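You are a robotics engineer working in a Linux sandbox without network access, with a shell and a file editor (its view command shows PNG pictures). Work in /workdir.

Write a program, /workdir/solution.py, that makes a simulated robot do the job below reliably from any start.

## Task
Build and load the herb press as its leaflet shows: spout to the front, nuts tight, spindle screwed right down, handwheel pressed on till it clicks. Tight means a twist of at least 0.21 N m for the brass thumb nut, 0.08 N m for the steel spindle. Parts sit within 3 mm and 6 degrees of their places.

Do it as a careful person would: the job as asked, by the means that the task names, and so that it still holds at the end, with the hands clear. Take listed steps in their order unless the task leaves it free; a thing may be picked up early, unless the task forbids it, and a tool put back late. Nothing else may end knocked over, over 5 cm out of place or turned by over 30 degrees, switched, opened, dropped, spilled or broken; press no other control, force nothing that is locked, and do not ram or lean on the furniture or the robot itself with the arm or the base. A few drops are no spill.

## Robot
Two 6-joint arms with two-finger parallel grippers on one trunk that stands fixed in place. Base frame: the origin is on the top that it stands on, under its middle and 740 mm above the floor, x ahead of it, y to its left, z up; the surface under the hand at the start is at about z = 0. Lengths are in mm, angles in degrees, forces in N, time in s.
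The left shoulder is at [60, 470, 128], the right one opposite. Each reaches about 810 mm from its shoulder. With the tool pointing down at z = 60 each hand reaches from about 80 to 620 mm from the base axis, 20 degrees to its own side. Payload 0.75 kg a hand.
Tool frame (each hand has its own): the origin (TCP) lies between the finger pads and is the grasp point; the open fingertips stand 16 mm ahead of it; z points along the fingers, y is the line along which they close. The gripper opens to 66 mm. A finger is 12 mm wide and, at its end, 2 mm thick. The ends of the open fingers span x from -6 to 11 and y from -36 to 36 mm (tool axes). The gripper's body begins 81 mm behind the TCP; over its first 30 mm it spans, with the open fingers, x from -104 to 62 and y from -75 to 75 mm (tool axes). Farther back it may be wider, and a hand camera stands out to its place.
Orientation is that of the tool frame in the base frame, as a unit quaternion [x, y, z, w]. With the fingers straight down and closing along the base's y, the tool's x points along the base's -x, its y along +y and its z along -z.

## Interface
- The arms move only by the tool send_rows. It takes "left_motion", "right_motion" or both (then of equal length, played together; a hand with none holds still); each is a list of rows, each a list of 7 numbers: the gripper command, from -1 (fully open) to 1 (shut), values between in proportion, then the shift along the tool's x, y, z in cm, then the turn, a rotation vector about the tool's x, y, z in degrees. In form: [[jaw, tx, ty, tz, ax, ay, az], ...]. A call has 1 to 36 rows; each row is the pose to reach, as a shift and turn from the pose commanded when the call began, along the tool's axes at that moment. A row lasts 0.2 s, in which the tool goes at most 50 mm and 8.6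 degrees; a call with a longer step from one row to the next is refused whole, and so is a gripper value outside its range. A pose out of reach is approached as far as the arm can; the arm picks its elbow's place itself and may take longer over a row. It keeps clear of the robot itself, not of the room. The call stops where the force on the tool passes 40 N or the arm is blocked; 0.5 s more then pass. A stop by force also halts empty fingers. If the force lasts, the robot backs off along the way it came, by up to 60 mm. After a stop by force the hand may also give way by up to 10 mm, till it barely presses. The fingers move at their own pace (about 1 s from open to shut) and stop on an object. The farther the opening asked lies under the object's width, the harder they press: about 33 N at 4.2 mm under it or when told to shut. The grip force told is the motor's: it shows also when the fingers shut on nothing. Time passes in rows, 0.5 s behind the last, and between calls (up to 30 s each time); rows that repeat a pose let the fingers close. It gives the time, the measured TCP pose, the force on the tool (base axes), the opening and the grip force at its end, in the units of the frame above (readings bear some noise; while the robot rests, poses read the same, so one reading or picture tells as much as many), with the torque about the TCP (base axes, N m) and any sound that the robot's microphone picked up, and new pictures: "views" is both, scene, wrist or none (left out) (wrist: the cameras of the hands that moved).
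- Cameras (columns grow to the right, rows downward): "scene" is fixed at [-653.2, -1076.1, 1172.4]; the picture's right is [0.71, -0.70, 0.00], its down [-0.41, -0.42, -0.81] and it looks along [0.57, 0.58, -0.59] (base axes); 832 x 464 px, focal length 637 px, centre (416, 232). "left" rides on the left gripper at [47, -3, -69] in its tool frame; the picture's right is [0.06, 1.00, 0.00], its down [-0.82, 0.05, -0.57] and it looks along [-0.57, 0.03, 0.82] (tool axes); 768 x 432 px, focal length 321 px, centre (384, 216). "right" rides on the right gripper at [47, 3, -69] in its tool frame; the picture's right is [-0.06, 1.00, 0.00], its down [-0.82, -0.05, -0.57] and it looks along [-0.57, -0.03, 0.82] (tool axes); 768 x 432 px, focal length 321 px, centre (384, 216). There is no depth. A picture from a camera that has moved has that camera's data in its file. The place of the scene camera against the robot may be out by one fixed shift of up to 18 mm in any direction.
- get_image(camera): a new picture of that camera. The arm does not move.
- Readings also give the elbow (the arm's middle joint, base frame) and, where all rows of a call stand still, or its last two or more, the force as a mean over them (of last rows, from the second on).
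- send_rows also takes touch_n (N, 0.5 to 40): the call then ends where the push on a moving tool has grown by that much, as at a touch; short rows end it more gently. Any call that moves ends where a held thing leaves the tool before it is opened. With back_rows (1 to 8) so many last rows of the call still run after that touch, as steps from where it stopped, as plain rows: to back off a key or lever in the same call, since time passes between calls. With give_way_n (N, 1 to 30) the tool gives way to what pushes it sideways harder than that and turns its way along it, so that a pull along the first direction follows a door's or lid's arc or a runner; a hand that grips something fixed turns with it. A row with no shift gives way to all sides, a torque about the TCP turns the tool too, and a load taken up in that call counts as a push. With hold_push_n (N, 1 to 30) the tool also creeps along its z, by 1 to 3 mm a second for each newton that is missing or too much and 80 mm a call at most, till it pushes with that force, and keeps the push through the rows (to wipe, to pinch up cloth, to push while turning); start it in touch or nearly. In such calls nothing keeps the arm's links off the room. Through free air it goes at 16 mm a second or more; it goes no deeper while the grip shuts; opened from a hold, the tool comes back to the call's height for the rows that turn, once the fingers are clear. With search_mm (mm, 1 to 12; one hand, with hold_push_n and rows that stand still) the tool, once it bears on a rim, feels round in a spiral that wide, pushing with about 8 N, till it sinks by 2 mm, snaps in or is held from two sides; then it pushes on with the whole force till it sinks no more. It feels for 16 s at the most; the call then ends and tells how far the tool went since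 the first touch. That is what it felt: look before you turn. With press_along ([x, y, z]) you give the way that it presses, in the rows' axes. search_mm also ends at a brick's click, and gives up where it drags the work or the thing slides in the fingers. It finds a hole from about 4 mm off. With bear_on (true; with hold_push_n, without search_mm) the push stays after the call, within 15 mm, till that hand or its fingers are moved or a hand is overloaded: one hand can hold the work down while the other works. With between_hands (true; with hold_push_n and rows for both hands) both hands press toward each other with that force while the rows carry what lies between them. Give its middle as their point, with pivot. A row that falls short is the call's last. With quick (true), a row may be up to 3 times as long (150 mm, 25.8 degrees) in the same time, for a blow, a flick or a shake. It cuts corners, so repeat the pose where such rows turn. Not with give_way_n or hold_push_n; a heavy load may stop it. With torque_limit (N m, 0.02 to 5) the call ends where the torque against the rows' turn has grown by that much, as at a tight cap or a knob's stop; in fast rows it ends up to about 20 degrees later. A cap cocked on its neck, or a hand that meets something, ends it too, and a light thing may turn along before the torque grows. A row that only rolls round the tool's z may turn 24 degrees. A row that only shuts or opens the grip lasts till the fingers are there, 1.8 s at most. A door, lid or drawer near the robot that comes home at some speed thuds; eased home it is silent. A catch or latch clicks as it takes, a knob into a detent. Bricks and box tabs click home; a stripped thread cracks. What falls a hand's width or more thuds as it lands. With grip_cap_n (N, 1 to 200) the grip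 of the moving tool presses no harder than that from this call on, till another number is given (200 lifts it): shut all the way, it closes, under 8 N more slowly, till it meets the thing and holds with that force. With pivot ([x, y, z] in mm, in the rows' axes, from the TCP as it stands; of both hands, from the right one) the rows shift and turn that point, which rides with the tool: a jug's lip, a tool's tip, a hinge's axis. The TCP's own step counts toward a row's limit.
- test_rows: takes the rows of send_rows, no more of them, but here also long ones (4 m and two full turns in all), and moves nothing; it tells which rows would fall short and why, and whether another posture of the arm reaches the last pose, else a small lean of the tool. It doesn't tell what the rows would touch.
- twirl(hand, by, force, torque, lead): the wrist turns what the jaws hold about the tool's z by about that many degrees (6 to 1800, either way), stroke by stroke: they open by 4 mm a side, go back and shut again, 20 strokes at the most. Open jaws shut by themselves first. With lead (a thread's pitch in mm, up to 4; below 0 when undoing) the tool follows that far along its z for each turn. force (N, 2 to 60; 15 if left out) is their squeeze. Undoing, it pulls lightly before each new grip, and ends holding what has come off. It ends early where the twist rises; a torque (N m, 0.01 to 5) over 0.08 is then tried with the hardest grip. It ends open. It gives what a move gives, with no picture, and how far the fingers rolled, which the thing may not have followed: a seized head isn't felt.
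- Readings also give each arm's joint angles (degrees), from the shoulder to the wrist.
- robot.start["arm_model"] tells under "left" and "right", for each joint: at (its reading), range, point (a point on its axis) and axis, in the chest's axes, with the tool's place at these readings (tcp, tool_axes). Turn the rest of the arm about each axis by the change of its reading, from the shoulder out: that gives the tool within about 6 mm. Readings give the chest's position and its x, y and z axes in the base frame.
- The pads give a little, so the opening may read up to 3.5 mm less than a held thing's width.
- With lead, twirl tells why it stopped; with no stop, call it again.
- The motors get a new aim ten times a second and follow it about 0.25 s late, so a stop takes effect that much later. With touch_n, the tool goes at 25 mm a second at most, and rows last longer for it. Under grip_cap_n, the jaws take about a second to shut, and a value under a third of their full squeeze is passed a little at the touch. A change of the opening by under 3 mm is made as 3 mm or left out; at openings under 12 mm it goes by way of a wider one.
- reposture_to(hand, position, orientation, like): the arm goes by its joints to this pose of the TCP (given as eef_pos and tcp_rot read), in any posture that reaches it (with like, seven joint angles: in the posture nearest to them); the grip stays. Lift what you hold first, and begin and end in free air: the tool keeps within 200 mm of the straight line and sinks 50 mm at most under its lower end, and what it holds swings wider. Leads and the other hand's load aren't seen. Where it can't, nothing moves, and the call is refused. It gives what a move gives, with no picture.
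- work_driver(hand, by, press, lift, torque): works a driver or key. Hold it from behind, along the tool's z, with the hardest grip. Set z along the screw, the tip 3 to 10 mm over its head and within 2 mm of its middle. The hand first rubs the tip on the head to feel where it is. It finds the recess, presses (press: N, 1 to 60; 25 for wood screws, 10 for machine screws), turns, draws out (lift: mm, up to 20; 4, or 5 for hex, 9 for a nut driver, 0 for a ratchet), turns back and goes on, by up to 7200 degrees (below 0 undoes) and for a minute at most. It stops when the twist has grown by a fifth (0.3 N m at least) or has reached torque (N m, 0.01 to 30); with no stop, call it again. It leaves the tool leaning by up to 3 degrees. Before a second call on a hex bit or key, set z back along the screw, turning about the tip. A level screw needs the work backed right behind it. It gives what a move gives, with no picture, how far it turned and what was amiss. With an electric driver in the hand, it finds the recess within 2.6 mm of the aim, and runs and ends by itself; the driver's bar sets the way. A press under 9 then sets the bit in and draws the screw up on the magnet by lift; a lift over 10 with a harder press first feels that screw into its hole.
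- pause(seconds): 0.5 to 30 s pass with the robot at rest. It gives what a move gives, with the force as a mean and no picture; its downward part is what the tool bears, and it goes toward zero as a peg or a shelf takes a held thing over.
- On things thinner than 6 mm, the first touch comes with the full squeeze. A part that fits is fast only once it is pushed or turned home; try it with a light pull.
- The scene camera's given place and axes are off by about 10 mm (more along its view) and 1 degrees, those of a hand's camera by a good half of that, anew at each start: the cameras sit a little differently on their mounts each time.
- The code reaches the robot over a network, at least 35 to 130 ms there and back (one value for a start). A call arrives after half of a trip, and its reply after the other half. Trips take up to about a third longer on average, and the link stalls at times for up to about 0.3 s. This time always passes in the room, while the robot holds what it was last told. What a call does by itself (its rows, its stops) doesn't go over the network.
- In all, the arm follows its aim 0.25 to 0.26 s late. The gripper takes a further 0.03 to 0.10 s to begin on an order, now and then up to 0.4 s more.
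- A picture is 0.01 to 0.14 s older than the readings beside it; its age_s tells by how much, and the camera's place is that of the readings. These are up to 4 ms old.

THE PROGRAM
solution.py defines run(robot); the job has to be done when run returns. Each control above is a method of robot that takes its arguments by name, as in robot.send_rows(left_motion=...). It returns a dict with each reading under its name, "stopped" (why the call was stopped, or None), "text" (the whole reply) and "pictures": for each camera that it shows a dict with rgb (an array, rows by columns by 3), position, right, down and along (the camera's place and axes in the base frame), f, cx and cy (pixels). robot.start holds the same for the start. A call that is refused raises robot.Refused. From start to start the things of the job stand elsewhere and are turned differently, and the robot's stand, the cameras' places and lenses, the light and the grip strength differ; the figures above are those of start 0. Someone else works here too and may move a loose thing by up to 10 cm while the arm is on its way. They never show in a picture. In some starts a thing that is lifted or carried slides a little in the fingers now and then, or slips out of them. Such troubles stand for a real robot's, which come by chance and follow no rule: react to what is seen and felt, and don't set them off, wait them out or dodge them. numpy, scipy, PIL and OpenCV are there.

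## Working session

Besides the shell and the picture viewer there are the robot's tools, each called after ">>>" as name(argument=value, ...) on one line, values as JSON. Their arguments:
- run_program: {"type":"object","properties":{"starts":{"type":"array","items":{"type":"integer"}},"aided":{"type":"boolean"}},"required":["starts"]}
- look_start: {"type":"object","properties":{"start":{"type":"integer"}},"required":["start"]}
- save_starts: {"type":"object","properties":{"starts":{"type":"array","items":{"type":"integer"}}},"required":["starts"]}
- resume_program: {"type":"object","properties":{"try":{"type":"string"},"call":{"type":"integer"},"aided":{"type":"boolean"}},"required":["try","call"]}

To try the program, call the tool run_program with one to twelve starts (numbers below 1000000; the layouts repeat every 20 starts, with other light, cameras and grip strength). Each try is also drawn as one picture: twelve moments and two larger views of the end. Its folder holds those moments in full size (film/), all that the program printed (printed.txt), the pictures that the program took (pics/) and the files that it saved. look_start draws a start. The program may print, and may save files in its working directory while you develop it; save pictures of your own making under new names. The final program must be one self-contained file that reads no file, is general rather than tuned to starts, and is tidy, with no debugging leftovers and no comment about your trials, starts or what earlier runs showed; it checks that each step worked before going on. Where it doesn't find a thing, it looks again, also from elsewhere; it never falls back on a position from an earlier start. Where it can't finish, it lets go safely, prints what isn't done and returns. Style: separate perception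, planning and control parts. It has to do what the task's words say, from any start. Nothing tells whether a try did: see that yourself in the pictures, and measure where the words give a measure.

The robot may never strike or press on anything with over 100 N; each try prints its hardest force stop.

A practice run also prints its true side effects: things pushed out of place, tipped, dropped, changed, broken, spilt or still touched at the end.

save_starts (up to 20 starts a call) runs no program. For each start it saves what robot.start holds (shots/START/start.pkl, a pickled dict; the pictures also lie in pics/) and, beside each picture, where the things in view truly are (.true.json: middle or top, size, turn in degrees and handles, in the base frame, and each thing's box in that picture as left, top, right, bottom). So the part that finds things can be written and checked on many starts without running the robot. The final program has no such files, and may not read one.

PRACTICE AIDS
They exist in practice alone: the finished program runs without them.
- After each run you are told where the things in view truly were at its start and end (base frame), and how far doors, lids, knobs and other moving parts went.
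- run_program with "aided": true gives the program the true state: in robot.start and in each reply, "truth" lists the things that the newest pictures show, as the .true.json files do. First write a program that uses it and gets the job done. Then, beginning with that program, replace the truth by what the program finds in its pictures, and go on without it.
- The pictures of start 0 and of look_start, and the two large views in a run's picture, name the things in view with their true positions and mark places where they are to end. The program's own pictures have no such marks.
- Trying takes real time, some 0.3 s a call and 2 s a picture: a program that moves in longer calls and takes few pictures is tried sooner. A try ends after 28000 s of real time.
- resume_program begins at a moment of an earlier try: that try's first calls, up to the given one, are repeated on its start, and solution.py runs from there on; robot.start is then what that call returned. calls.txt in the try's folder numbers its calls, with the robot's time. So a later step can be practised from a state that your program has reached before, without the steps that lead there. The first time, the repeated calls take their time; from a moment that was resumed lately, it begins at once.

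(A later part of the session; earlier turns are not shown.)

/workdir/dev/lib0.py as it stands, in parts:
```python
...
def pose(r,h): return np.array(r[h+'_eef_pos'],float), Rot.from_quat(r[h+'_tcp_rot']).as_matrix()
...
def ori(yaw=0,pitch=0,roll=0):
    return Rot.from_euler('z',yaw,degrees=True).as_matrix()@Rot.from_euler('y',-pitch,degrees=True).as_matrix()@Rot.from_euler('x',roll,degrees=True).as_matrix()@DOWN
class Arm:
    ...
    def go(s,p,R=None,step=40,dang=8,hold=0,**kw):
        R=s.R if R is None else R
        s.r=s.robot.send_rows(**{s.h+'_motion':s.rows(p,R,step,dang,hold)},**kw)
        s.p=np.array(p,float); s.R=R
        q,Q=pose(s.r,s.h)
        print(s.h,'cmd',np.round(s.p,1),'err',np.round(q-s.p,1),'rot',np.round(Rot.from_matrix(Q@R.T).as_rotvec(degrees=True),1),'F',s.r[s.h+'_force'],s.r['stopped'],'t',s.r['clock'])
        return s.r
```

>>> run_program(starts=[4])

```text
start 4: the program ran to its end; ended at 84 s after 71 calls; force stops 0; side effects: none; picture: runs/004_start4/film.png
truly, at the start (base frame, mm): drip pan middle [245.0, -270.0, 10.0], turned -75.0 degrees; brass sieve middle [350.0, 254.0, 27.0], turned -91.0 degrees; perforated cylinder middle [475.0, -244.0, 30.0], turned 81.0 degrees; herb bag middle [473.0, -22.0, 10.0], turned -35.0 degrees; white divider middle [348.0, 174.0, 25.0], turned -91.0 degrees; herb bag middle [437.0, -384.0, 10.0], turned 149.0 degrees; steel ram middle [460.0, -170.0, 15.0], turned 88.0 degrees; black pillar middle [487.0, 252.0, 59.0], turned -91.0 degrees; black pillar middle [486.0, 195.0, 59.0], turned -91.0 degrees; blue crossbeam middle [156.0, -43.0, 9.0], turned -166.0 degrees; brass thumb nut middle [422.0, 260.0, 18.0], turned -91.0 degrees; brass thumb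 nut middle [421.0, 210.0, 18.0], turned -91.0 degrees; steel spindle middle [425.0, 103.0, 11.0], turned -86.0 degrees; red handwheel middle [229.0, 175.0, 9.0], turned -65.0 degrees; wooden parts board middle [411.0, 208.0, 20.0], turned -91.0 degrees; green sprayer middle [280.0, -505.0, 46.0], turned -59.0 degrees
truly, at the end (base frame, mm): drip pan middle [245.0, -270.0, 10.0], turned -75.0 degrees; brass sieve middle [350.0, 254.0, 27.0], turned -91.0 degrees; perforated cylinder middle [475.0, -244.0, 30.0], turned 81.0 degrees; herb bag middle [473.0, -22.0, 10.0], turned -35.0 degrees; white divider middle [348.0, 174.0, 25.0], turned -91.0 degrees; herb bag middle [437.0, -384.0, 10.0], turned 149.0 degrees; steel ram middle [460.0, -170.0, 15.0], turned 88.0 degrees; black pillar middle [487.0, 252.0, 59.0], turned -91.0 degrees; black pillar middle [486.0, 195.0, 59.0], turned -91.0 degrees; blue crossbeam middle [156.0, -43.0, 9.0], turned -166.0 degrees; brass thumb nut middle [422.0, 260.0, 18.0], turned -91.0 degrees; brass thumb nut middle [421.0, 210.0, 18.0], turned -91.0 degrees; steel spindle middle [425.0, 103.0, 11.0], turned -86.0 degrees; red handwheel middle [229.0, 175.0, 9.0], turned -65.0 degrees; wooden parts board middle [411.0, 208.0, 20.0], turned -91.0 degrees; green sprayer middle [280.0, -505.0, 46.0], turned -59.0 degrees
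1.2 -4. ] rot [0.2 0.3 5.2] F [-1.7, 2.9, -2.7] None t 64.4
left cmd [330.  62. 200.] err [37.5  2.6 -1.7] rot [0.1 0.2 5.2] F [-3.0, 2.6, -2.1] None t 65.2
left cmd [330.  60. 200.] err [36.7  2.9  0.8] rot [-0.1 -0.1  5.2] F [-2.4, 3.8, -1.9] None t 66.0
left cmd [330.  58. 200.] err [37.8  3.7  1.1] rot [-0.1 -0.1  5.2] F [-3.3, 3.3, -2.6] None t 66.7
left cmd [330.  56. 200.] err [37.6  3.   1.1] rot [-0.1 -0.1  5.2] F [-3.0, 4.3, -1.2] None t 67.5
left cmd [330.  54. 200.] err [37.5  3.1  1.3] rot [-0.1 -0.1  5.1] F [-1.8, 4.3, -2.1] None t 68.3
left cmd [330.  52. 200.] err [37.5  1.7  1.5] rot [-0.1  0.   5.1] F [-3.2, 5.5, -1.9] None t 69.1
left cmd [330.  56. 200.] err [37.  -1.5 -1.7] rot [0.2 0.2 5.1] F [2.0, -3.0, 1.4] None t 69.8
left cmd [330.  60. 200.] err [36.9 -1.1 -8.2] rot [0.9 0.6 5.3] F [3.4, -5.2, 1.9] None t 70.6
left cmd [330.  60. 200.] err [36.8 -1.  -8.1] rot [0.9 0.6 5.3] F [3.5, -5.0, 1.2] None t 71.3
left cmd [330.  60. 201.] err [36.8 -0.9 -9. ] rot [0.9 0.6 5.2] F [1.0, -0.3, 0.0] None t 72.1
left cmd [330.  60. 202.] err [36.8 -0.9 -9.7] rot [0.9 0.6 5.2] F [1.7, -2.8, -0.3] None t 72.8
left cmd [330.  60. 203.] err [ 37.1  -0.9 -10.7] rot [0.8 0.7 5.2] F [0.9, -0.1, -1.1] None t 73.6
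left cmd [330.  60. 204.] err [ 36.7  -0.3 -10.3] rot [0.9 0.6 5.2] F [-1.5, 0.8, -2.4] None t 74.3
left cmd [330.  60. 206.] err [36.3 -0.1 -9.9] rot [0.9 0.6 5.2] F [0.6, 0.4, -1.4] None t 75.2
left cmd [330.  60. 208.] err [36.7 -0.4 -6. ] rot [0.5 0.4 5.2] F [-1.7, 1.5, -2.0] None t 76.0
left cmd [330.  60. 206.] err [37.1 -0.1 -3.7] rot [0.4 0.4 5.2] F [-1.1, 1.7, -1.3] None t 76.7
left cmd [330.  60. 204.] err [37.8 -0.8 -2.8] rot [0.2 0.2 5.2] F [1.7, -2.8, 1.2] None t 77.5
left cmd [330.  60. 202.] err [37.5 -0.9 -4.5] rot [0.4 0.3 5.2] F [2.7, -2.9, 2.1] None t 78.2
left cmd [330.  60. 200.] err [37.9 -1.  -5.8] rot [0.5 0.4 5.2] F [3.0, -3.9, 0.6] None t 79.0
left cmd [330.  60. 198.] err [37.9 -1.  -7.9] rot [0.6 0.5 5.2] F [4.4, -4.4, 1.7] None t 79.7
left cmd [330.  60. 196.] err [37.7 -0.9 -8.8] rot [0.9 0.6 5.2] F [3.6, -4.6, 1.6] None t 80.5
left cmd [330.  60. 194.] err [37.9 -1.2 -6.8] rot [0.7 0.6 5.2] F [2.6, -2.7, 2.2] None t 81.2
left cmd [330.  60. 192.] err [37.9 -1.4 -8.9] rot [0.8 0.7 5.2] F [3.2, -4.3, 1.3] None t 82.0
left cmd [330.  60. 196.] err [ 37.3  -0.3 -13.6] rot [1.  0.8 5.2] F [0.6, -0.7, -1.3] None t 82.8
left cmd [330.  60. 200.] err [ 37.1   0.3 -11.5] rot [0.9 0.7 5.1] F [-0.2, 1.9, -1.7] None t 83.5
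```

```bash
cd /workdir/runs/004_start4; ls; cut -c1-200 printed.txt
```

```text
calls.txt
film
film.png
log.pkl
pics
printed.txt
solution.py
right cmd [ 300. -300.  300.] err [ 2.4  2.3 -1.3] rot [-0.3  0.5  0.1] F [1.7, 1.9, 1.7] None t 1.2
left cmd [330. 470. 200.] err [ 0.2 -0.8  0.5] rot [-0.8  0.  -0.1] F [0.1, 0.7, 0.6] None t 4.2
left cmd [330. 470. 200.] err [-0.3 -0.8 -1.4] rot [-1.   0.   0.1] F [-0.6, 0.1, -0.2] None t 6.1
left cmd [330. 470. 200.] err [-1.  -0.6 -2.3] rot [-1.   0.3  0.3] F [0.4, 0.1, 1.1] None t 8.1
left cmd [330. 470. 200.] err [-1.1 -0.3 -2.2] rot [-0.9  0.4  0.3] F [0.2, 0.3, -0.5] None t 10.0
left cmd [330. 470. 200.] err [-1.  -1.1 -2.2] rot [-0.9  0.3  6.4] F [0.1, -0.5, -0.9] None t 11.8
left cmd [330. 470. 200.] err [-1.2 -1.  -2.5] rot [-0.7  0.3  5. ] F [-0.3, 0.3, 0.5] None t 15.8
left cmd [330. 470. 200.] err [-1.7 -1.4 -2.1] rot [-0.9  0.6  5.1] F [-1.1, 0.5, -0.7] None t 19.9
left cmd [330. 470. 200.] err [-1.8 -0.5 -2.2] rot [-0.9  0.5  5.6] F [0.9, -0.2, 0.6] None t 22.9
left cmd [350. 100. 230.] err [35.1  2.5 -0.2] rot [-0.2  0.1  5.6] F [-2.0, 3.1, -1.9] None t 25.5
left cmd [300. 230. 200.] err [22.2 -3.3 -3.3] rot [0.1 0.5 5.4] F [2.6, -1.3, 1.0] None t 28.4
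-1 66.0 0.0
left cmd [300. 230. 200.] err [22.2 -3.  -3.4] rot [0.3 0.3 5.4] F [1.7, -1.5, 0.8] None t 30.2
-0.75 58.0 0.0
left cmd [300. 230. 200.] err [21.9 -3.  -3.3] rot [0.  0.4 5.4] F [0.4, -0.6, -0.5] None t 31.9
-0.5 50.0 0.1
left cmd [300. 230. 200.] err [21.9 -2.9 -3.2] rot [0.2 0.4 5.3] F [1.0, -0.4, 0.1] None t 33.7
-0.25 41.0 0.0
left cmd [300. 230. 200.] err [21.8 -2.9 -3.1] rot [0.  0.5 5.2] F [1.3, -1.1, 0.0] None t 35.5
0 33.0 0.0
left cmd [300. 230. 200.] err [21.8 -2.8 -3. ] rot [0.1 0.5 5.3] F [1.7, -1.2, 0.5] None t 37.3
0.25 25.0 0.0
left cmd [300. 230. 200.] err [21.7 -2.8 -3. ] rot [0.1 0.3 5.2] F [1.0, -0.7, -0.9] None t 39.0
0.5 17.0 0.0
left cmd [300. 230. 200.] err [21.4 -2.9 -2.8] rot [0.1 0.4 5.1] F [-0.1, -0.4, -0.2] None t 40.8
0.75 8.0 0.2
left cmd [300. 230. 200.] err [21.5 -2.9 -2.9] rot [0.1 0.3 5.2] F [1.6, -1.3, 1.1] None t 42.6
1 0.0 24.9
left cmd [330.  60. 200.] err [36.3  1.8 -0.7] rot [-0.2  0.1  5.1] F [-3.0, 3.2, -1.0] None t 44.4
left cmd [330.  60. 200.] err [36.5  1.2  0.4] rot [-0.2  0.1  5.1] F [-2.5, 3.7, -1.9] None t 45.2
left cmd [331.  60. 200.] err [35.6  1.2  0.7] rot [-0.2  0.1  5.1] F [-2.7, 2.4, -2.6] None t 45.9
left cmd [332.  60. 200.] err [35.   0.9  1. ] rot [-0.2  0.1  5.1] F [-2.9, 3.1, -2.5] None t 46.7
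left cmd [333.  60. 200.] err [35.2  1.5  0.5] rot [-0.2  0.1  5.2] F [-3.3, 3.4, -0.8] None t 47.5
left cmd [334.  60. 200.] err [35.8  1.  -0.1] rot [-0.2  0.1  5.3] F [-3.5, 4.9, -1.9] None t 48.3
left cmd [336.  60. 200.] err [36.6  1.  -0.1] rot [-0.2  0.1  5.3] F [-3.9, 3.7, -2.5] None t 49.0
left cmd [338.  60. 200.] err [36.2  1.9  1. ] rot [-0.2  0.1  5.2] F [-2.6, 3.5, -3.4] None t 49.8
left cmd [336.  60. 200.] err [38.2  1.9  0.9] rot [-0.2  0.1  5.2] F [0.8, 0.0, 1.6] None t 50.5
left cmd [334.  60. 200.] err [39.3  1.8 -0.7] rot [0.  0.1 5.2] F [1.7, -2.5, 1.3] None t 51.3
left cmd [332.  60. 200.] err [39.2  0.9 -3.6] rot [0.2 0.3 5.1] F [2.0, -2.9, 1.7] None t 52.1
left cmd [330.  60. 200.] err [38.3  0.  -9. ] rot [0.7 0.6 5.2] F [4.2, -4.3, 1.2] None t 52.8
left cmd [328.  60. 200.] err [39.7 -0.5 -8.8] rot [0.7 0.6 5.2] F [3.6, -4.8, 1.8] None t 53.6
left cmd [326.  60. 200.] err [ 39.6  -0.5 -10.5] rot [0.8 0.8 5.1] F [3.6, -5.5, 1.3] None t 54.3
left cmd [324.  60. 200.] err [ 39.5  -0.4 -10.2] rot [0.9 0.6 5.1] F [3.7, -4.7, 0.9] None t 55.1
left cmd [322.  60. 200.] err [39.1 -0.6 -9.4] rot [0.8 0.8 5.1] F [3.4, -4.2, 1.6] None t 55.8
left cmd [326.  60. 200.] err [36.4 -0.2 -7.7] rot [0.6 0.5 5.2] F [-0.7, 0.7, -2.1] None t 56.6
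left cmd [330.  60. 200.] err [35.9  0.4 -1.4] rot [0.1 0.2 5.4] F [-2.3, 3.0, -2.4] None t 57.3
left cmd [330.  60. 200.] err [36.   0.3 -1.2] rot [-0.1  0.1  5.4] F [-3.0, 2.7, -2.3] None t 58.1
left cmd [330.  61. 200.] err [36.8 -0.1 -1.3] rot [-0.1  0.1  5.2] F [0.7, -0.8, 0.6] None t 58.9
left cmd [330.  62. 200.] err [36.8 -1.  -1.3] rot [-0.1  0.1  5.2] F [0.5, -1.4, 1.3] None t 59.7
left cmd [330.  63. 200.] err [36.8 -1.9 -1.5] rot [0.1 0.2 5.2] F [1.7, -3.1, 1.3] None t 60.4
left cmd [330.  64. 200.] err [36.4 -1.  -8.2] rot [0.6 0.6 5.2] F [3.0, -4.4, 0.6] None t 61.2
left cmd [330.  66. 200.] err [37.6 -0.7 -9.7] rot [0.8 0.8 5.4] F [4.3, -4.5, 0.5] None t 62.2
left cmd [330.  68. 200.] err [37.5 -1.1 -8.9] rot [0.8 0.8 5.4] F [3.8, -4.5, 1.4] None t 62.9
left cmd [330.  66. 200.] err [37.7  1.  -8.2] rot [0.8 0.7 5.3] F [-1.1, 0.3, -1.8] None t 63.7
left cmd [330.  64. 200.] err [37.7  1.2 -4. ] rot [0.2 0.3 5.2] F [-1.7, 2.9, -2.7] None t 64.4
left cmd [330.  62. 200.] err [37.5  2.6 -1.7] rot [0.1 0.2 5.2] F [-3.0, 2.6, -2.1] None t 65.2
left cmd [330.  60. 200.] err [36.7  2.9  0.8] rot [-0.1 -0.1  5.2] F [-2.4, 3.8, -1.9] None t 66.0
left cmd [330.  58. 200.] err [37.8  3.7  1.1] rot [-0.1 -0.1  5.2] F [-3.3, 3.3, -2.6] None t 66.7
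left cmd [330.  56. 200.] err [37.6  3.   1.1] rot [-0.1 -0.1  5.2] F [-3.0, 4.3, -1.2] None t 67.5
left cmd [330.  54. 200.] err [37.5  3.1  1.3] rot [-0.1 -0.1  5.1] F [-1.8, 4.3, -2.1] None t 68.3
left cmd [330.  52. 200.] err [37.5  1.7  1.5] rot [-0.1  0.   5.1] F [-3.2, 5.5, -1.9] None t 69.1
left cmd [330.  56. 200.] err [37.  -1.5 -1.7] rot [0.2 0.2 5.1] F [2.0, -3.0, 1.4] None t 69.8
left cmd [330.  60. 200.] err [36.9 -1.1 -8.2] rot [0.9 0.6 5.3] F [3.4, -5.2, 1.9] None t 70.6
left cmd [330.  60. 200.] err [36.8 -1.  -8.1] rot [0.9 0.6 5.3] F [3.5, -5.0, 1.2] None t 71.3
left cmd [330.  60. 201.] err [36.8 -0.9 -9. ] rot [0.9 0.6 5.2] F [1.0, -0.3, 0.0] None t 72.1
left cmd [330.  60. 202.] err [36.8 -0.9 -9.7] rot [0.9 0.6 5.2] F [1.7, -2.8, -0.3] None t 72.8
left cmd [330.  60. 203.] err [ 37.1  -0.9 -10.7] rot [0.8 0.7 5.2] F [0.9, -0.1, -1.1] None t 73.6
left cmd [330.  60. 204.] err [ 36.7  -0.3 -10.3] rot [0.9 0.6 5.2] F [-1.5, 0.8, -2.4] None t 74.3
left cmd [330.  60. 206.] err [36.3 -0.1 -9.9] rot [0.9 0.6 5.2] F [0.6, 0.4, -1.4] None t 75.2
left cmd [330.  60. 208.] err [36.7 -0.4 -6. ] rot [0.5 0.4 5.2] F [-1.7, 1.5, -2.0] None t 76.0
left cmd [330.  60. 206.] err [37.1 -0.1 -3.7] rot [0.4 0.4 5.2] F [-1.1, 1.7, -1.3] None t 76.7
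left cmd [330.  60. 204.] err [37.8 -0.8 -2.8] rot [0.2 0.2 5.2] F [1.7, -2.8, 1.2] None t 77.5
left cmd [330.  60. 202.] err [37.5 -0.9 -4.5] rot [0.4 0.3 5.2] F [2.7, -2.9, 2.1] None t 78.2
left cmd [330.  60. 200.] err [37.9 -1.  -5.8] rot [0.5 0.4 5.2] F [3.0, -3.9, 0.6] None t 79.0
left cmd [330.  60. 198.] err [37.9 -1.  -7.9] rot [0.6 0.5 5.2] F [4.4, -4.4, 1.7] None t 79.7
left cmd [330.  60. 196.] err [37.7 -0.9 -8.8] rot [0.9 0.6 5.2] F [3.6, -4.6, 1.6] None t 80.5
left cmd [330.  60. 194.] err [37.9 -1.2 -6.8] rot [0.7 0.6 5.2] F [2.6, -2.7, 2.2] None t 81.2
left cmd [330.  60. 192.] err [37.9 -1.4 -8.9] rot [0.8 0.7 5.2] F [3.2, -4.3, 1.3] None t 82.0
left cmd [330.  60. 196.] err [ 37.3  -0.3 -13.6] rot [1.  0.8 5.2] F [0.6, -0.7, -1.3] None t 82.8
left cmd [330.  60. 200.] err [ 37.1   0.3 -11.5] rot [0.9 0.7 5.1] F [-0.2, 1.9, -1.7] None t 83.5
```

```bash
cd /workdir; cat > dev/v1.py <<'E'
import pickle,cv2,numpy as np,sys
sys.path.insert(0,'dev'); from lib0 import *
L=pickle.load(open('runs/004_start4/log.pkl','rb'))
ims=[]
for tag,h,p,R,r in L:
    if tag!='shape':continue
    c=r['pictures']['scene']; im=c['rgb'][:,:,::-1].copy()
    im=np.clip((im/255.)**0.55*255,0,255).astype('u1')
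    q,Q=pose(r,h)
    def pr(P):
        d=q+Q@np.array(P,float)-c['position'];return np.array([c['cx']+c['f']*d@c['right']/(d@c['along']),c['cy']+c['f']*d@c['down']/(d@c['along'])])
    for P in ([0,0,0],[47,-3,-69],[0,0,-200],[0,75,-81],[0,-75,-81],[-104,0,-81],[62,0,-81]):
        cv2.circle(im,tuple(pr(P).astype(int)),2,(0,0,255),-1)
    print(pr([0,0,0]))
    ims.append(im[:330,100:600])
cv2.imwrite('pics/a.png',cv2.resize(np.vstack([np.hstack(ims[:3]),np.hstack(ims[3:])]),None,fx=1.3,fy=1.3))
ims=[r['pictures']['left']['rgb'][:,:,::-1] for tag,h,p,R,r in L if tag=='jaw']
cv2.imwrite('pics/b.png',np.vstack([np.hstack([ims[0],ims[3]]),np.hstack([ims[6],ims[8]])]))
E
python3 dev/v1.py
```

```text
[153.29141056 348.10281415]
[154.42975859 350.81626895]
[155.46408566 352.32358878]
[155.32518343 352.43818958]
[155.8788665  351.78666962]
[157.1319938  351.50785798]
```

View /workdir/pics/a.png

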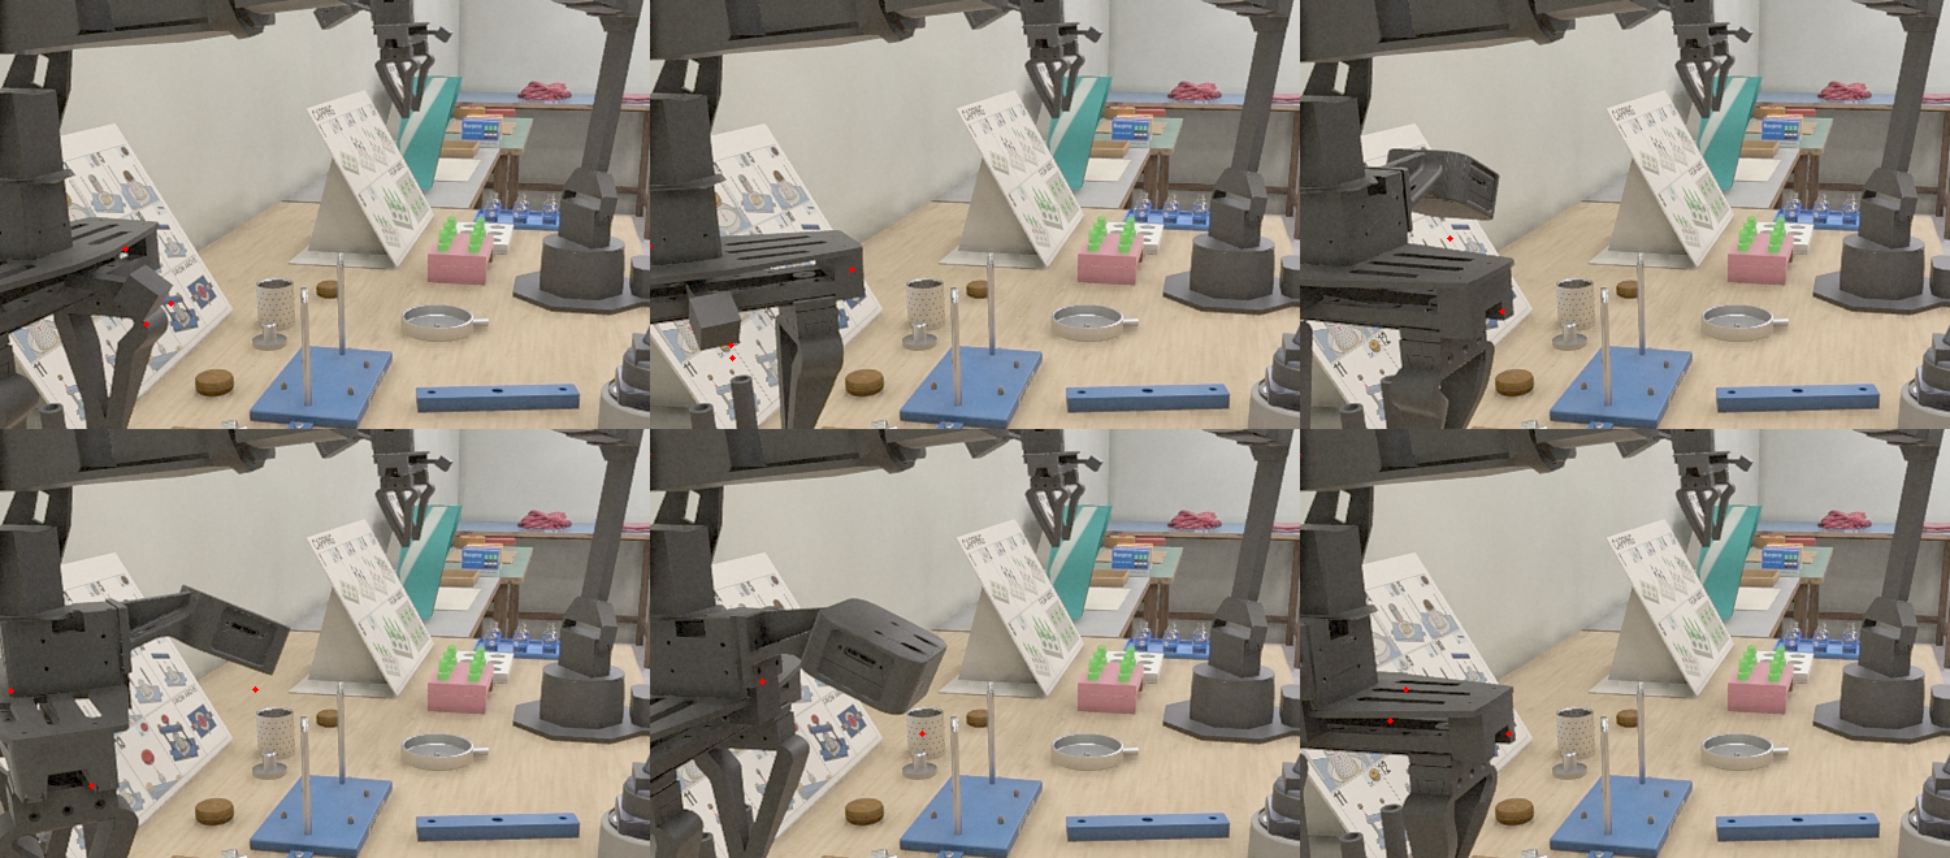

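View /workdir/pics/b.png

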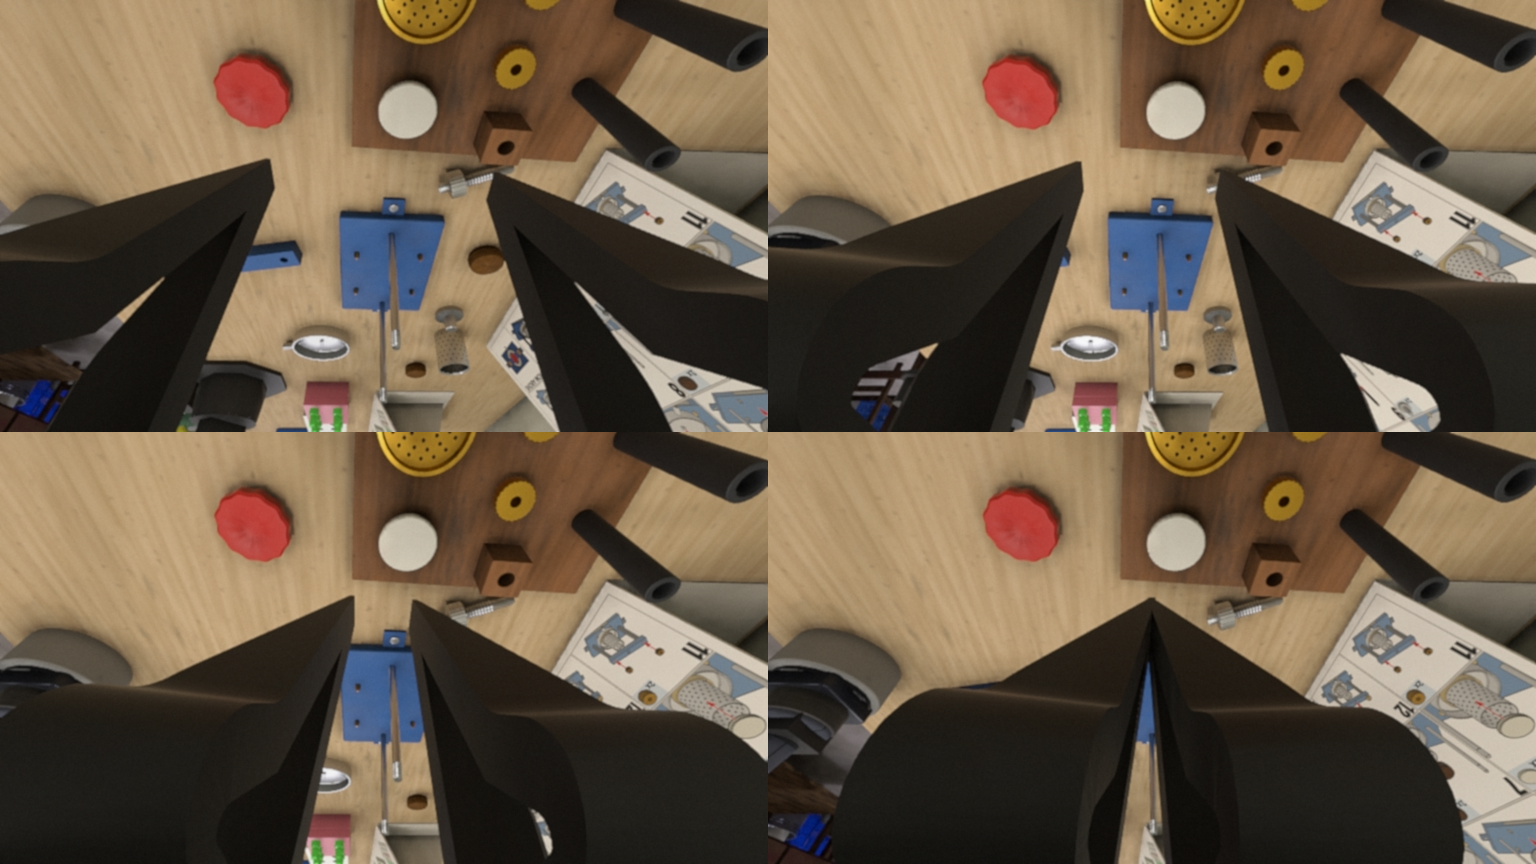

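```bash
cd /workdir; cat > dev/kin.py <<'E'
import numpy as np
from scipy.spatial.transform import Rotation as Rot
def rx(a): c,s=np.cos(a),np.sin(a); return np.array([[1,0,0],[0,c,-s],[0,s,c]])
def ry(a): c,s=np.cos(a),np.sin(a); return np.array([[c,0,s],[0,1,0],[-s,0,c]])
def rz(a): c,s=np.cos(a),np.sin(a); return np.array([[c,-s,0],[s,c,0],[0,0,1]])
SH={'left':np.array([60,470,128.]),'right':np.array([60,-470,128.])}
U=np.hypot(300,60);BEND=np.arctan2(60,300);FORE=300.;HAND=199.8
LO=np.radians([-175,-104,2,-175,-105,-175]);HI=np.radians([175,70,178,175,126,175])
def canon(h,j):
    q=np.radians([j[0],j[1],j[3],j[4],j[5],j[6]])
    return q*([-1,1,1,-1,1,-1] if h=='left' else 1)
def fk(h,q,full=False):
    A=rz(q[0]);e=SH[h]+A@ry(q[1]+BEND)[:,2]*U
    B=A@ry(q[1]+q[2]);w=e+B[:,2]*FORE
    C=B@rz(q[3]);R=C@ry(q[4])@rz(q[5]);p=w+R[:,2]*HAND
    if full: return p,R,np.array([SH[h],SH[h],e,w,w,w]),np.array([[0,0,1],A[:,1],A[:,1],B[:,2],C[:,1],R[:,2]])
    return p,R
def jac(h,q):
    p,R,P,A=fk(h,q,True)
    return np.vstack([np.cross(A,p-P).T,A.T])
def ik(h,p,R):
    w=np.array(p)-HAND*R[:,2]-SH[h];d=np.linalg.norm(w)
    c=(d*d-U*U-FORE*FORE)/(2*U*FORE)
    if abs(c)>1: return None
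    b=np.arccos(c);q1=np.arctan2(w[1],w[0])
    a=np.arctan2(np.hypot(w[0],w[1]),w[2])-np.arctan2(FORE*np.sin(b),U+FORE*np.cos(b))
    M=(rz(q1)@ry(a+b)).T@R
    return np.array([q1,a-BEND,b+BEND,np.arctan2(M[1,2],M[0,2]),np.arccos(np.clip(M[2,2],-1,1)),np.arctan2(M[2,1],-M[2,0])])
def ok(h,p,R,m=.06):
    q=ik(h,p,R)
    return q is not None and np.all(q>LO+m) and np.all(q<HI-m) and q[2]>BEND+.2 and abs(q[3])<1.5 and q[4]>.3
E
cat dev/lib0.py dev/kin.py | sed 's/^        print(s.h,.cmd/        if 0: print(s.h,'"'"'cmd/' > solution.py; cat >> solution.py <<'E'
LOG=[]
def rec(tag,A,r):
    r=dict(r); LOG.append((tag,A.h,A.p.copy(),A.R.copy(),r))
def run(robot):
    rng=np.random.default_rng(int(robot.start['left_eef_pos'][0]*10))
    L=Arm(robot,'left'); R=Arm(robot,'right')
    T={t['name']:np.array(t['centre']) for t in robot.start['truth']}
    c=np.array([365,T['white divider'][1]-190,20])
    park={'left':[300,400,300],'right':[300,-400,300]}
    for A in (L,R): A.go(park[A.h],ori())
    for A in (L,R):
        n=0
        while n<24:
            az=np.degrees(np.arctan2(*(c-SH[A.h])[1::-1]))
            Q=ori(az+rng.uniform(-100,100),rng.uniform(-25,15),rng.uniform(-15,15))
            look=Q@np.array([-np.sin(a:=np.radians(rng.uniform(12,25))),rng.uniform(-.15,.15),np.cos(a)])
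            p=c-look*rng.uniform(220,340)-Q@np.array([47,0,-69])
            if p[2]<190 or p[0]>440 or p[0]<200: continue
            rv=Rot.from_matrix(A.R.T@Q).as_rotvec()
            if np.linalg.norm(rv)>2.5 or not all(ok(A.h,A.p+(p-A.p)*t,A.R@Rot.from_rotvec(rv*t).as_matrix()) for t in np.linspace(0.05,1,20)): continue
            n+=1
            r=A.go(p,Q,hold=2,views='wrist'); rec('view',A,r)
            if n%3==0:
                for k in range(8):
                    r=A.go(p+rng.normal(0,4,3),Rot.from_rotvec(rng.normal(0,.01,3)).as_matrix()@Q,hold=k%2); rec('small',A,r)
        A.go(A.p*[1,1,1],ori(az)) if ok(A.h,A.p,ori(az)) else None
        A.go(park[A.h],ori())
    pickle.dump(LOG,open('log.pkl','wb'))
E
```

```text
(no output)
```

>>> run_program(starts=[0,4,7,15], aided=true)

```text
start 0: the program ran to its end; ended at 256 s after 181 calls; force stops 0; side effects: none; picture: runs/005_start0/film.png
truly, at the start (base frame, mm): drip pan middle [142.0, -177.0, 10.0], turned -128.0 degrees; brass sieve middle [348.0, 334.0, 27.0], turned -92.0 degrees; perforated cylinder middle [261.0, -24.0, 30.0], turned 30.0 degrees; herb bag middle [474.0, 65.0, 10.0], turned 128.0 degrees; white divider middle [346.0, 254.0, 25.0], turned -92.0 degrees; herb bag middle [475.0, -361.0, 10.0], turned -87.0 degrees; steel ram middle [305.0, -103.0, 15.0], turned 4.0 degrees; black pillar middle [485.0, 330.0, 59.0], turned -92.0 degrees; black pillar middle [483.0, 273.0, 59.0], turned -92.0 degrees; blue crossbeam middle [406.0, -154.0, 9.0], turned -103.0 degrees; brass thumb nut middle [420.0, 339.0, 18.0], turned -92.0 degrees; brass thumb nut middle [419.0, 289.0, 18.0], turned -92.0 degrees; steel spindle middle [425.0, 234.0, 47.0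], turned -92.0 degrees; red handwheel middle [176.0, 199.0, 9.0], turned 58.0 degrees; green sprayer middle [280.0, -405.0, 46.0], turned -59.0 degrees; wooden parts board middle [409.0, 287.0, 20.0], turned -92.0 degrees
truly, at the end (base frame, mm): drip pan middle [142.0, -177.0, 10.0], turned -128.0 degrees; brass sieve middle [348.0, 334.0, 27.0], turned -92.0 degrees; perforated cylinder middle [261.0, -24.0, 30.0], turned 30.0 degrees; herb bag middle [474.0, 65.0, 10.0], turned 128.0 degrees; white divider middle [346.0, 254.0, 25.0], turned -92.0 degrees; herb bag middle [475.0, -361.0, 10.0], turned -87.0 degrees; steel ram middle [305.0, -103.0, 15.0], turned 4.0 degrees; black pillar middle [485.0, 330.0, 59.0], turned -92.0 degrees; black pillar middle [483.0, 273.0, 59.0], turned -92.0 degrees; blue crossbeam middle [406.0, -154.0, 9.0], turned -103.0 degrees; brass thumb nut middle [420.0, 339.0, 18.0], turned -92.0 degrees; brass thumb nut middle [419.0, 289.0, 18.0], turned -92.0 degrees; steel spindle middle [425.0, 234.0, 47.0], turned -92.0 degrees; red handwheel middle [176.0, 199.0, 9.0], turned 58.0 degrees; green sprayer middle [280.0, -405.0, 46.0], turned -59.0 degrees; green sprayer middle [280.0, -455.0, 46.0], turned -28.0 degrees

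start 4: the program ran to its end; ended at 251 s after 181 calls; force stops 0; side effects: none; picture: runs/005_start4/film.png
truly, at the start (base frame, mm): drip pan middle [245.0, -270.0, 10.0], turned -75.0 degrees; brass sieve middle [350.0, 254.0, 27.0], turned -91.0 degrees; perforated cylinder middle [475.0, -244.0, 30.0], turned 81.0 degrees; herb bag middle [473.0, -22.0, 10.0], turned -35.0 degrees; white divider middle [348.0, 174.0, 25.0], turned -91.0 degrees; herb bag middle [437.0, -384.0, 10.0], turned 149.0 degrees; steel ram middle [460.0, -170.0, 15.0], turned 88.0 degrees; black pillar middle [487.0, 252.0, 59.0], turned -91.0 degrees; black pillar middle [486.0, 195.0, 59.0], turned -91.0 degrees; blue crossbeam middle [156.0, -43.0, 9.0], turned -166.0 degrees; brass thumb nut middle [422.0, 260.0, 18.0], turned -91.0 degrees; brass thumb nut middle [421.0, 210.0, 18.0], turned -91.0 degrees; steel spindle middle [425.0, 103.0, 11.0], turned -86.0 degrees; red handwheel middle [229.0, 175.0, 9.0], turned -65.0 degrees; wooden parts board middle [411.0, 208.0, 20.0], turned -91.0 degrees; green sprayer middle [280.0, -505.0, 46.0], turned -59.0 degrees
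truly, at the end (base frame, mm): drip pan middle [245.0, -270.0, 10.0], turned -75.0 degrees; brass sieve middle [350.0, 254.0, 27.0], turned -91.0 degrees; perforated cylinder middle [475.0, -244.0, 30.0], turned 81.0 degrees; herb bag middle [473.0, -22.0, 10.0], turned -35.0 degrees; white divider middle [348.0, 174.0, 25.0], turned -91.0 degrees; herb bag middle [437.0, -384.0, 10.0], turned 149.0 degrees; steel ram middle [460.0, -170.0, 15.0], turned 88.0 degrees; black pillar middle [487.0, 252.0, 59.0], turned -91.0 degrees; black pillar middle [486.0, 195.0, 59.0], turned -91.0 degrees; blue crossbeam middle [156.0, -43.0, 9.0], turned -166.0 degrees; brass thumb nut middle [422.0, 260.0, 18.0], turned -91.0 degrees; brass thumb nut middle [421.0, 210.0, 18.0], turned -91.0 degrees; steel spindle middle [425.0, 103.0, 11.0], turned -86.0 degrees; red handwheel middle [229.0, 175.0, 9.0], turned -65.0 degrees; green sprayer middle [280.0, -505.0, 46.0], turned -59.0 degrees; green sprayer middle [230.0, -505.0, 46.0], turned 34.0 degrees

start 7: the program ran to its end; ended at 257 s after 181 calls; force stops 0; side effects: none; picture: runs/005_start7/film.png
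truly, at the start (base frame, mm): drip pan middle [284.0, -278.0, 10.0], turned -105.0 degrees; brass sieve middle [323.0, 272.0, 27.0], turned -88.0 degrees; perforated cylinder middle [432.0, -239.0, 30.0], turned -92.0 degrees; herb bag middle [463.0, 42.0, 10.0], turned 150.0 degrees; white divider middle [326.0, 192.0, 25.0], turned -88.0 degrees; herb bag middle [483.0, -365.0, 10.0], turned -111.0 degrees; steel ram middle [549.0, -258.0, 15.0], turned 149.0 degrees; black pillar middle [460.0, 276.0, 59.0], turned -88.0 degrees; black pillar middle [462.0, 219.0, 59.0], turned -88.0 degrees; blue crossbeam middle [167.0, -78.0, 9.0], turned 142.0 degrees; brass thumb nut middle [414.0, 283.0, 18.0], turned -145.0 degrees; brass thumb nut middle [397.0, 231.0, 18.0], turned -88.0 degrees; steel spindle middle [407.0, 177.0, 47.0], turned -88.0 degrees; red handwheel middle [119.0, 101.0, 9.0], turned 160.0 degrees; wooden parts board middle [387.0, 229.0, 20.0], turned -88.0 degrees; orange cap middle [245.0, 350.0, 20.0], turned -90.0 degrees
truly, at the end (base frame, mm): drip pan middle [284.0, -278.0, 10.0], turned -105.0 degrees; brass sieve middle [323.0, 272.0, 27.0], turned -88.0 degrees; perforated cylinder middle [432.0, -239.0, 30.0], turned -92.0 degrees; herb bag middle [463.0, 42.0, 10.0], turned 150.0 degrees; white divider middle [326.0, 192.0, 25.0], turned -88.0 degrees; herb bag middle [483.0, -365.0, 10.0], turned -111.0 degrees; steel ram middle [549.0, -258.0, 15.0], turned 149.0 degrees; black pillar middle [460.0, 276.0, 59.0], turned -88.0 degrees; black pillar middle [462.0, 219.0, 59.0], turned -88.0 degrees; blue crossbeam middle [167.0, -78.0, 9.0], turned 142.0 degrees; brass thumb nut middle [414.0, 283.0, 18.0], turned -145.0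 degrees; brass thumb nut middle [397.0, 231.0, 18.0], turned -88.0 degrees; steel spindle middle [407.0, 177.0, 47.0], turned -88.0 degrees; red handwheel middle [119.0, 101.0, 9.0], turned 160.0 degrees; green sprayer middle [280.0, -505.0, 46.0], turned -59.0 degrees; green sprayer middle [230.0, -505.0, 46.0], turned 34.0 degrees

start 15: the program ran to its end; ended at 247 s after 181 calls; force stops 0; side effects: none; picture: runs/005_start15/film.png
truly, at the start (base frame, mm): drip pan middle [266.0, -291.0, 10.0], turned -8.0 degrees; brass sieve middle [336.0, 228.0, 27.0], turned -89.0 degrees; perforated cylinder middle [245.0, -83.0, 30.0], turned -166.0 degrees; herb bag middle [460.0, -222.0, 10.0], turned 53.0 degrees; white divider middle [337.0, 148.0, 25.0], turned -89.0 degrees; herb bag middle [461.0, -132.0, 10.0], turned -180.0 degrees; steel ram middle [450.0, -314.0, 15.0], turned -2.0 degrees; black pillar middle [473.0, 231.0, 59.0], turned -89.0 degrees; black pillar middle [474.0, 174.0, 59.0], turned -89.0 degrees; blue crossbeam middle [125.0, -114.0, 9.0], turned 131.0 degrees; brass thumb nut middle [407.0, 237.0, 18.0], turned -89.0 degrees; brass thumb nut middle [408.0, 187.0, 18.0], turned -89.0 degrees; steel spindle middle [418.0, 133.0, 47.0], turned -89.0 degrees; red handwheel middle [134.0, 123.0, 9.0], turned 156.0 degrees; white roller ball middle [395.0, 430.0, 19.0], turned 90.0 degrees; white roller ball middle [470.0, 430.0, 19.0], turned 90.0 degrees
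truly, at the end (base frame, mm): drip pan middle [266.0, -291.0, 10.0], turned -8.0 degrees; brass sieve middle [336.0, 228.0, 27.0], turned -89.0 degrees; perforated cylinder middle [245.0, -83.0, 30.0], turned -166.0 degrees; herb bag middle [460.0, -222.0, 10.0], turned 53.0 degrees; white divider middle [337.0, 148.0, 25.0], turned -89.0 degrees; herb bag middle [461.0, -132.0, 10.0], turned -180.0 degrees; steel ram middle [450.0, -314.0, 15.0], turned -2.0 degrees; black pillar middle [473.0, 231.0, 59.0], turned -89.0 degrees; black pillar middle [474.0, 174.0, 59.0], turned -89.0 degrees; blue crossbeam middle [125.0, -114.0, 9.0], turned 131.0 degrees; brass thumb nut middle [407.0, 237.0, 18.0], turned -89.0 degrees; brass thumb nut middle [408.0, 187.0, 18.0], turned -89.0 degrees; steel spindle middle [418.0, 133.0, 47.0], turned -89.0 degrees; red handwheel middle [134.0, 123.0, 9.0], turned 156.0 degrees; green sprayer middle [280.0, -505.0, 46.0], turned -59.0 degrees; green sprayer middle [230.0, -505.0, 46.0], turned 34.0 degrees
```

```bash
ls /workdir/runs
```

```text
002_start1
003_start0
004_start4
005_start0
005_start15
005_start4
005_start7
```

```bash
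cd /workdir; cat > dev/fr.py <<'E'
import pickle,numpy as np,sys
sys.path.insert(0,'dev'); from lib0 import *; from kin import *
import matplotlib; matplotlib.use('Agg'); import matplotlib.pyplot as plt
np.set_printoptions(precision=2,suppress=True,linewidth=200)
fig,ax=plt.subplots(4,6,figsize=(19,10))
for i,s in enumerate((0,4,7,15)):
    L=pickle.load(open(f'runs/005_start{s}/log.pkl','rb'))
    for hh in('left','right'):
        E=[];D=[];prev=None;G=[];V=[];C=[]
        for tag,h,p,R,r in L:
            if h!=hh: continue
            qc=ik(h,p,R);qm=ik(h,*pose(r,h));qj=canon(h,r[h+'_joint angles'])
            if qm is None or qc is None: prev=None; continue
            C.append(qm-qj)
            if prev is not None:
                E.append(qm-qc);D.append(qc-prev);V.append(tag=='view')
            prev=qm
        E=np.degrees(E);D=np.degrees(D);V=np.array(V)
        print(s,hh,'ik-joint',np.degrees(np.mean(C,0)),np.degrees(np.std(C,0)))
        for j in range(6):
            ax[i,j].plot(np.clip(D[:,j],-3,3),E[:,j],'.',ms=4);ax[i,j].grid(True)
plt.tight_layout();plt.savefig('pics/a.png',dpi=90)
E
python3 dev/fr.py
```

```text
Traceback (most recent call last):
  File "/workdir/dev/fr.py", line 3, in <module>
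    import matplotlib; matplotlib.use('Agg'); import matplotlib.pyplot as plt
    ^^^^^^^^^^^^^^^^^
ModuleNotFoundError: No module named 'matplotlib'
```

```bash
cd /workdir; cat > dev/plot.py <<'E'
import cv2,numpy as np
COL=[(200,0,0),(0,0,220),(0,150,0),(150,0,150),(0,150,200),(100,100,100)]
def panel(series,title='',W=320,H=230,line=False):
    im=np.full((H,W,3),255,'u1')
    X=np.concatenate([np.asarray(s[0],float) for s in series]);Y=np.concatenate([np.asarray(s[1],float) for s in series])
    x0,x1,y0,y1=X.min(),X.max()+1e-9,Y.min(),Y.max()+1e-9
    fx=lambda x:int(10+(x-x0)/(x1-x0)*(W-20));fy=lambda y:int(H-15-(y-y0)/(y1-y0)*(H-35))
    if x0<0<x1:cv2.line(im,(fx(0),0),(fx(0),H),(200,200,200))
    if y0<0<y1:cv2.line(im,(0,fy(0)),(W,fy(0)),(200,200,200))
    for k,(x,y) in enumerate(series):
        pts=[(fx(a),fy(b)) for a,b in zip(x,y)]
        for p in pts: cv2.circle(im,p,2,COL[k%6],-1)
        if line: cv2.polylines(im,[np.array(pts)],False,COL[k%6])
    cv2.putText(im,f'{title} y[{y0:.2f},{y1:.2f}]',(5,12),0,.42,0);cv2.putText(im,f'x[{x0:.1f},{x1:.1f}]',(5,H-3),0,.42,0)
    cv2.rectangle(im,(0,0),(W-1,H-1),0)
    return im
def grid(ims,n,path='pics/a.png'):
    ims=list(ims)
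    while len(ims)%n: ims.append(np.zeros_like(ims[0]))
    cv2.imwrite(path,np.vstack([np.hstack(ims[i:i+n]) for i in range(0,len(ims),n)]))
E
cat > dev/fr.py <<'E'
import pickle,numpy as np,sys
sys.path.insert(0,'dev'); from lib0 import *; from kin import *; from plot import *
np.set_printoptions(precision=2,suppress=True,linewidth=200)
P=[]
for i,s in enumerate((0,4,7,15)):
    L=pickle.load(open(f'runs/005_start{s}/log.pkl','rb'));S=[]
    for hh in('left','right'):
        E=[];D=[];prev=None;G=[];V=[];C=[]
        for tag,h,p,R,r in L:
            if h!=hh: continue
            qc=ik(h,p,R);qm=ik(h,*pose(r,h));qj=canon(h,r[h+'_joint angles'])
            if qm is None or qc is None: prev=None; continue
            C.append(qm-qj)
            if prev is not None:
                E.append(qm-qc);D.append(qc-prev);V.append(tag=='view')
            prev=qm
        E=np.degrees(E);D=np.degrees(D);V=np.array(V)
        print(s,hh,'ik-joint',np.degrees(np.mean(C,0)),np.degrees(np.std(C,0)))
        S.append((D,E))
    for j in range(6): P.append(panel([(np.clip(D[:,j],-3,3),E[:,j]) for D,E in S],f's{s} j{j}'))
grid(P,6)
E
python3 dev/fr.py
```

```text
0 left ik-joint [-0.   -0.09  0.09  0.02 -0.   -0.05] [0.03 0.07 0.13 0.06 0.11 0.07]
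0 right ik-joint [-0.   -0.12  0.15  0.01 -0.05  0.04] [0.03 0.07 0.12 0.06 0.1  0.05]
4 left ik-joint [ 0.   -0.12  0.13 -0.01 -0.04 -0.05] [0.04 0.08 0.14 0.07 0.1  0.06]
4 right ik-joint [-0.   -0.12  0.15  0.01 -0.05  0.04] [0.03 0.09 0.15 0.07 0.11 0.06]
7 left ik-joint [ 0.01 -0.11  0.12 -0.01 -0.04 -0.04] [0.04 0.06 0.11 0.06 0.09 0.06]
7 right ik-joint [ 0.   -0.11  0.12  0.   -0.02  0.04] [0.04 0.07 0.11 0.07 0.09 0.06]
15 left ik-joint [-0.   -0.12  0.14  0.01 -0.05 -0.04] [0.04 0.07 0.13 0.07 0.11 0.05]
15 right ik-joint [ 0.01 -0.12  0.14 -0.   -0.06  0.06] [0.04 0.07 0.11 0.05 0.09 0.05]
```

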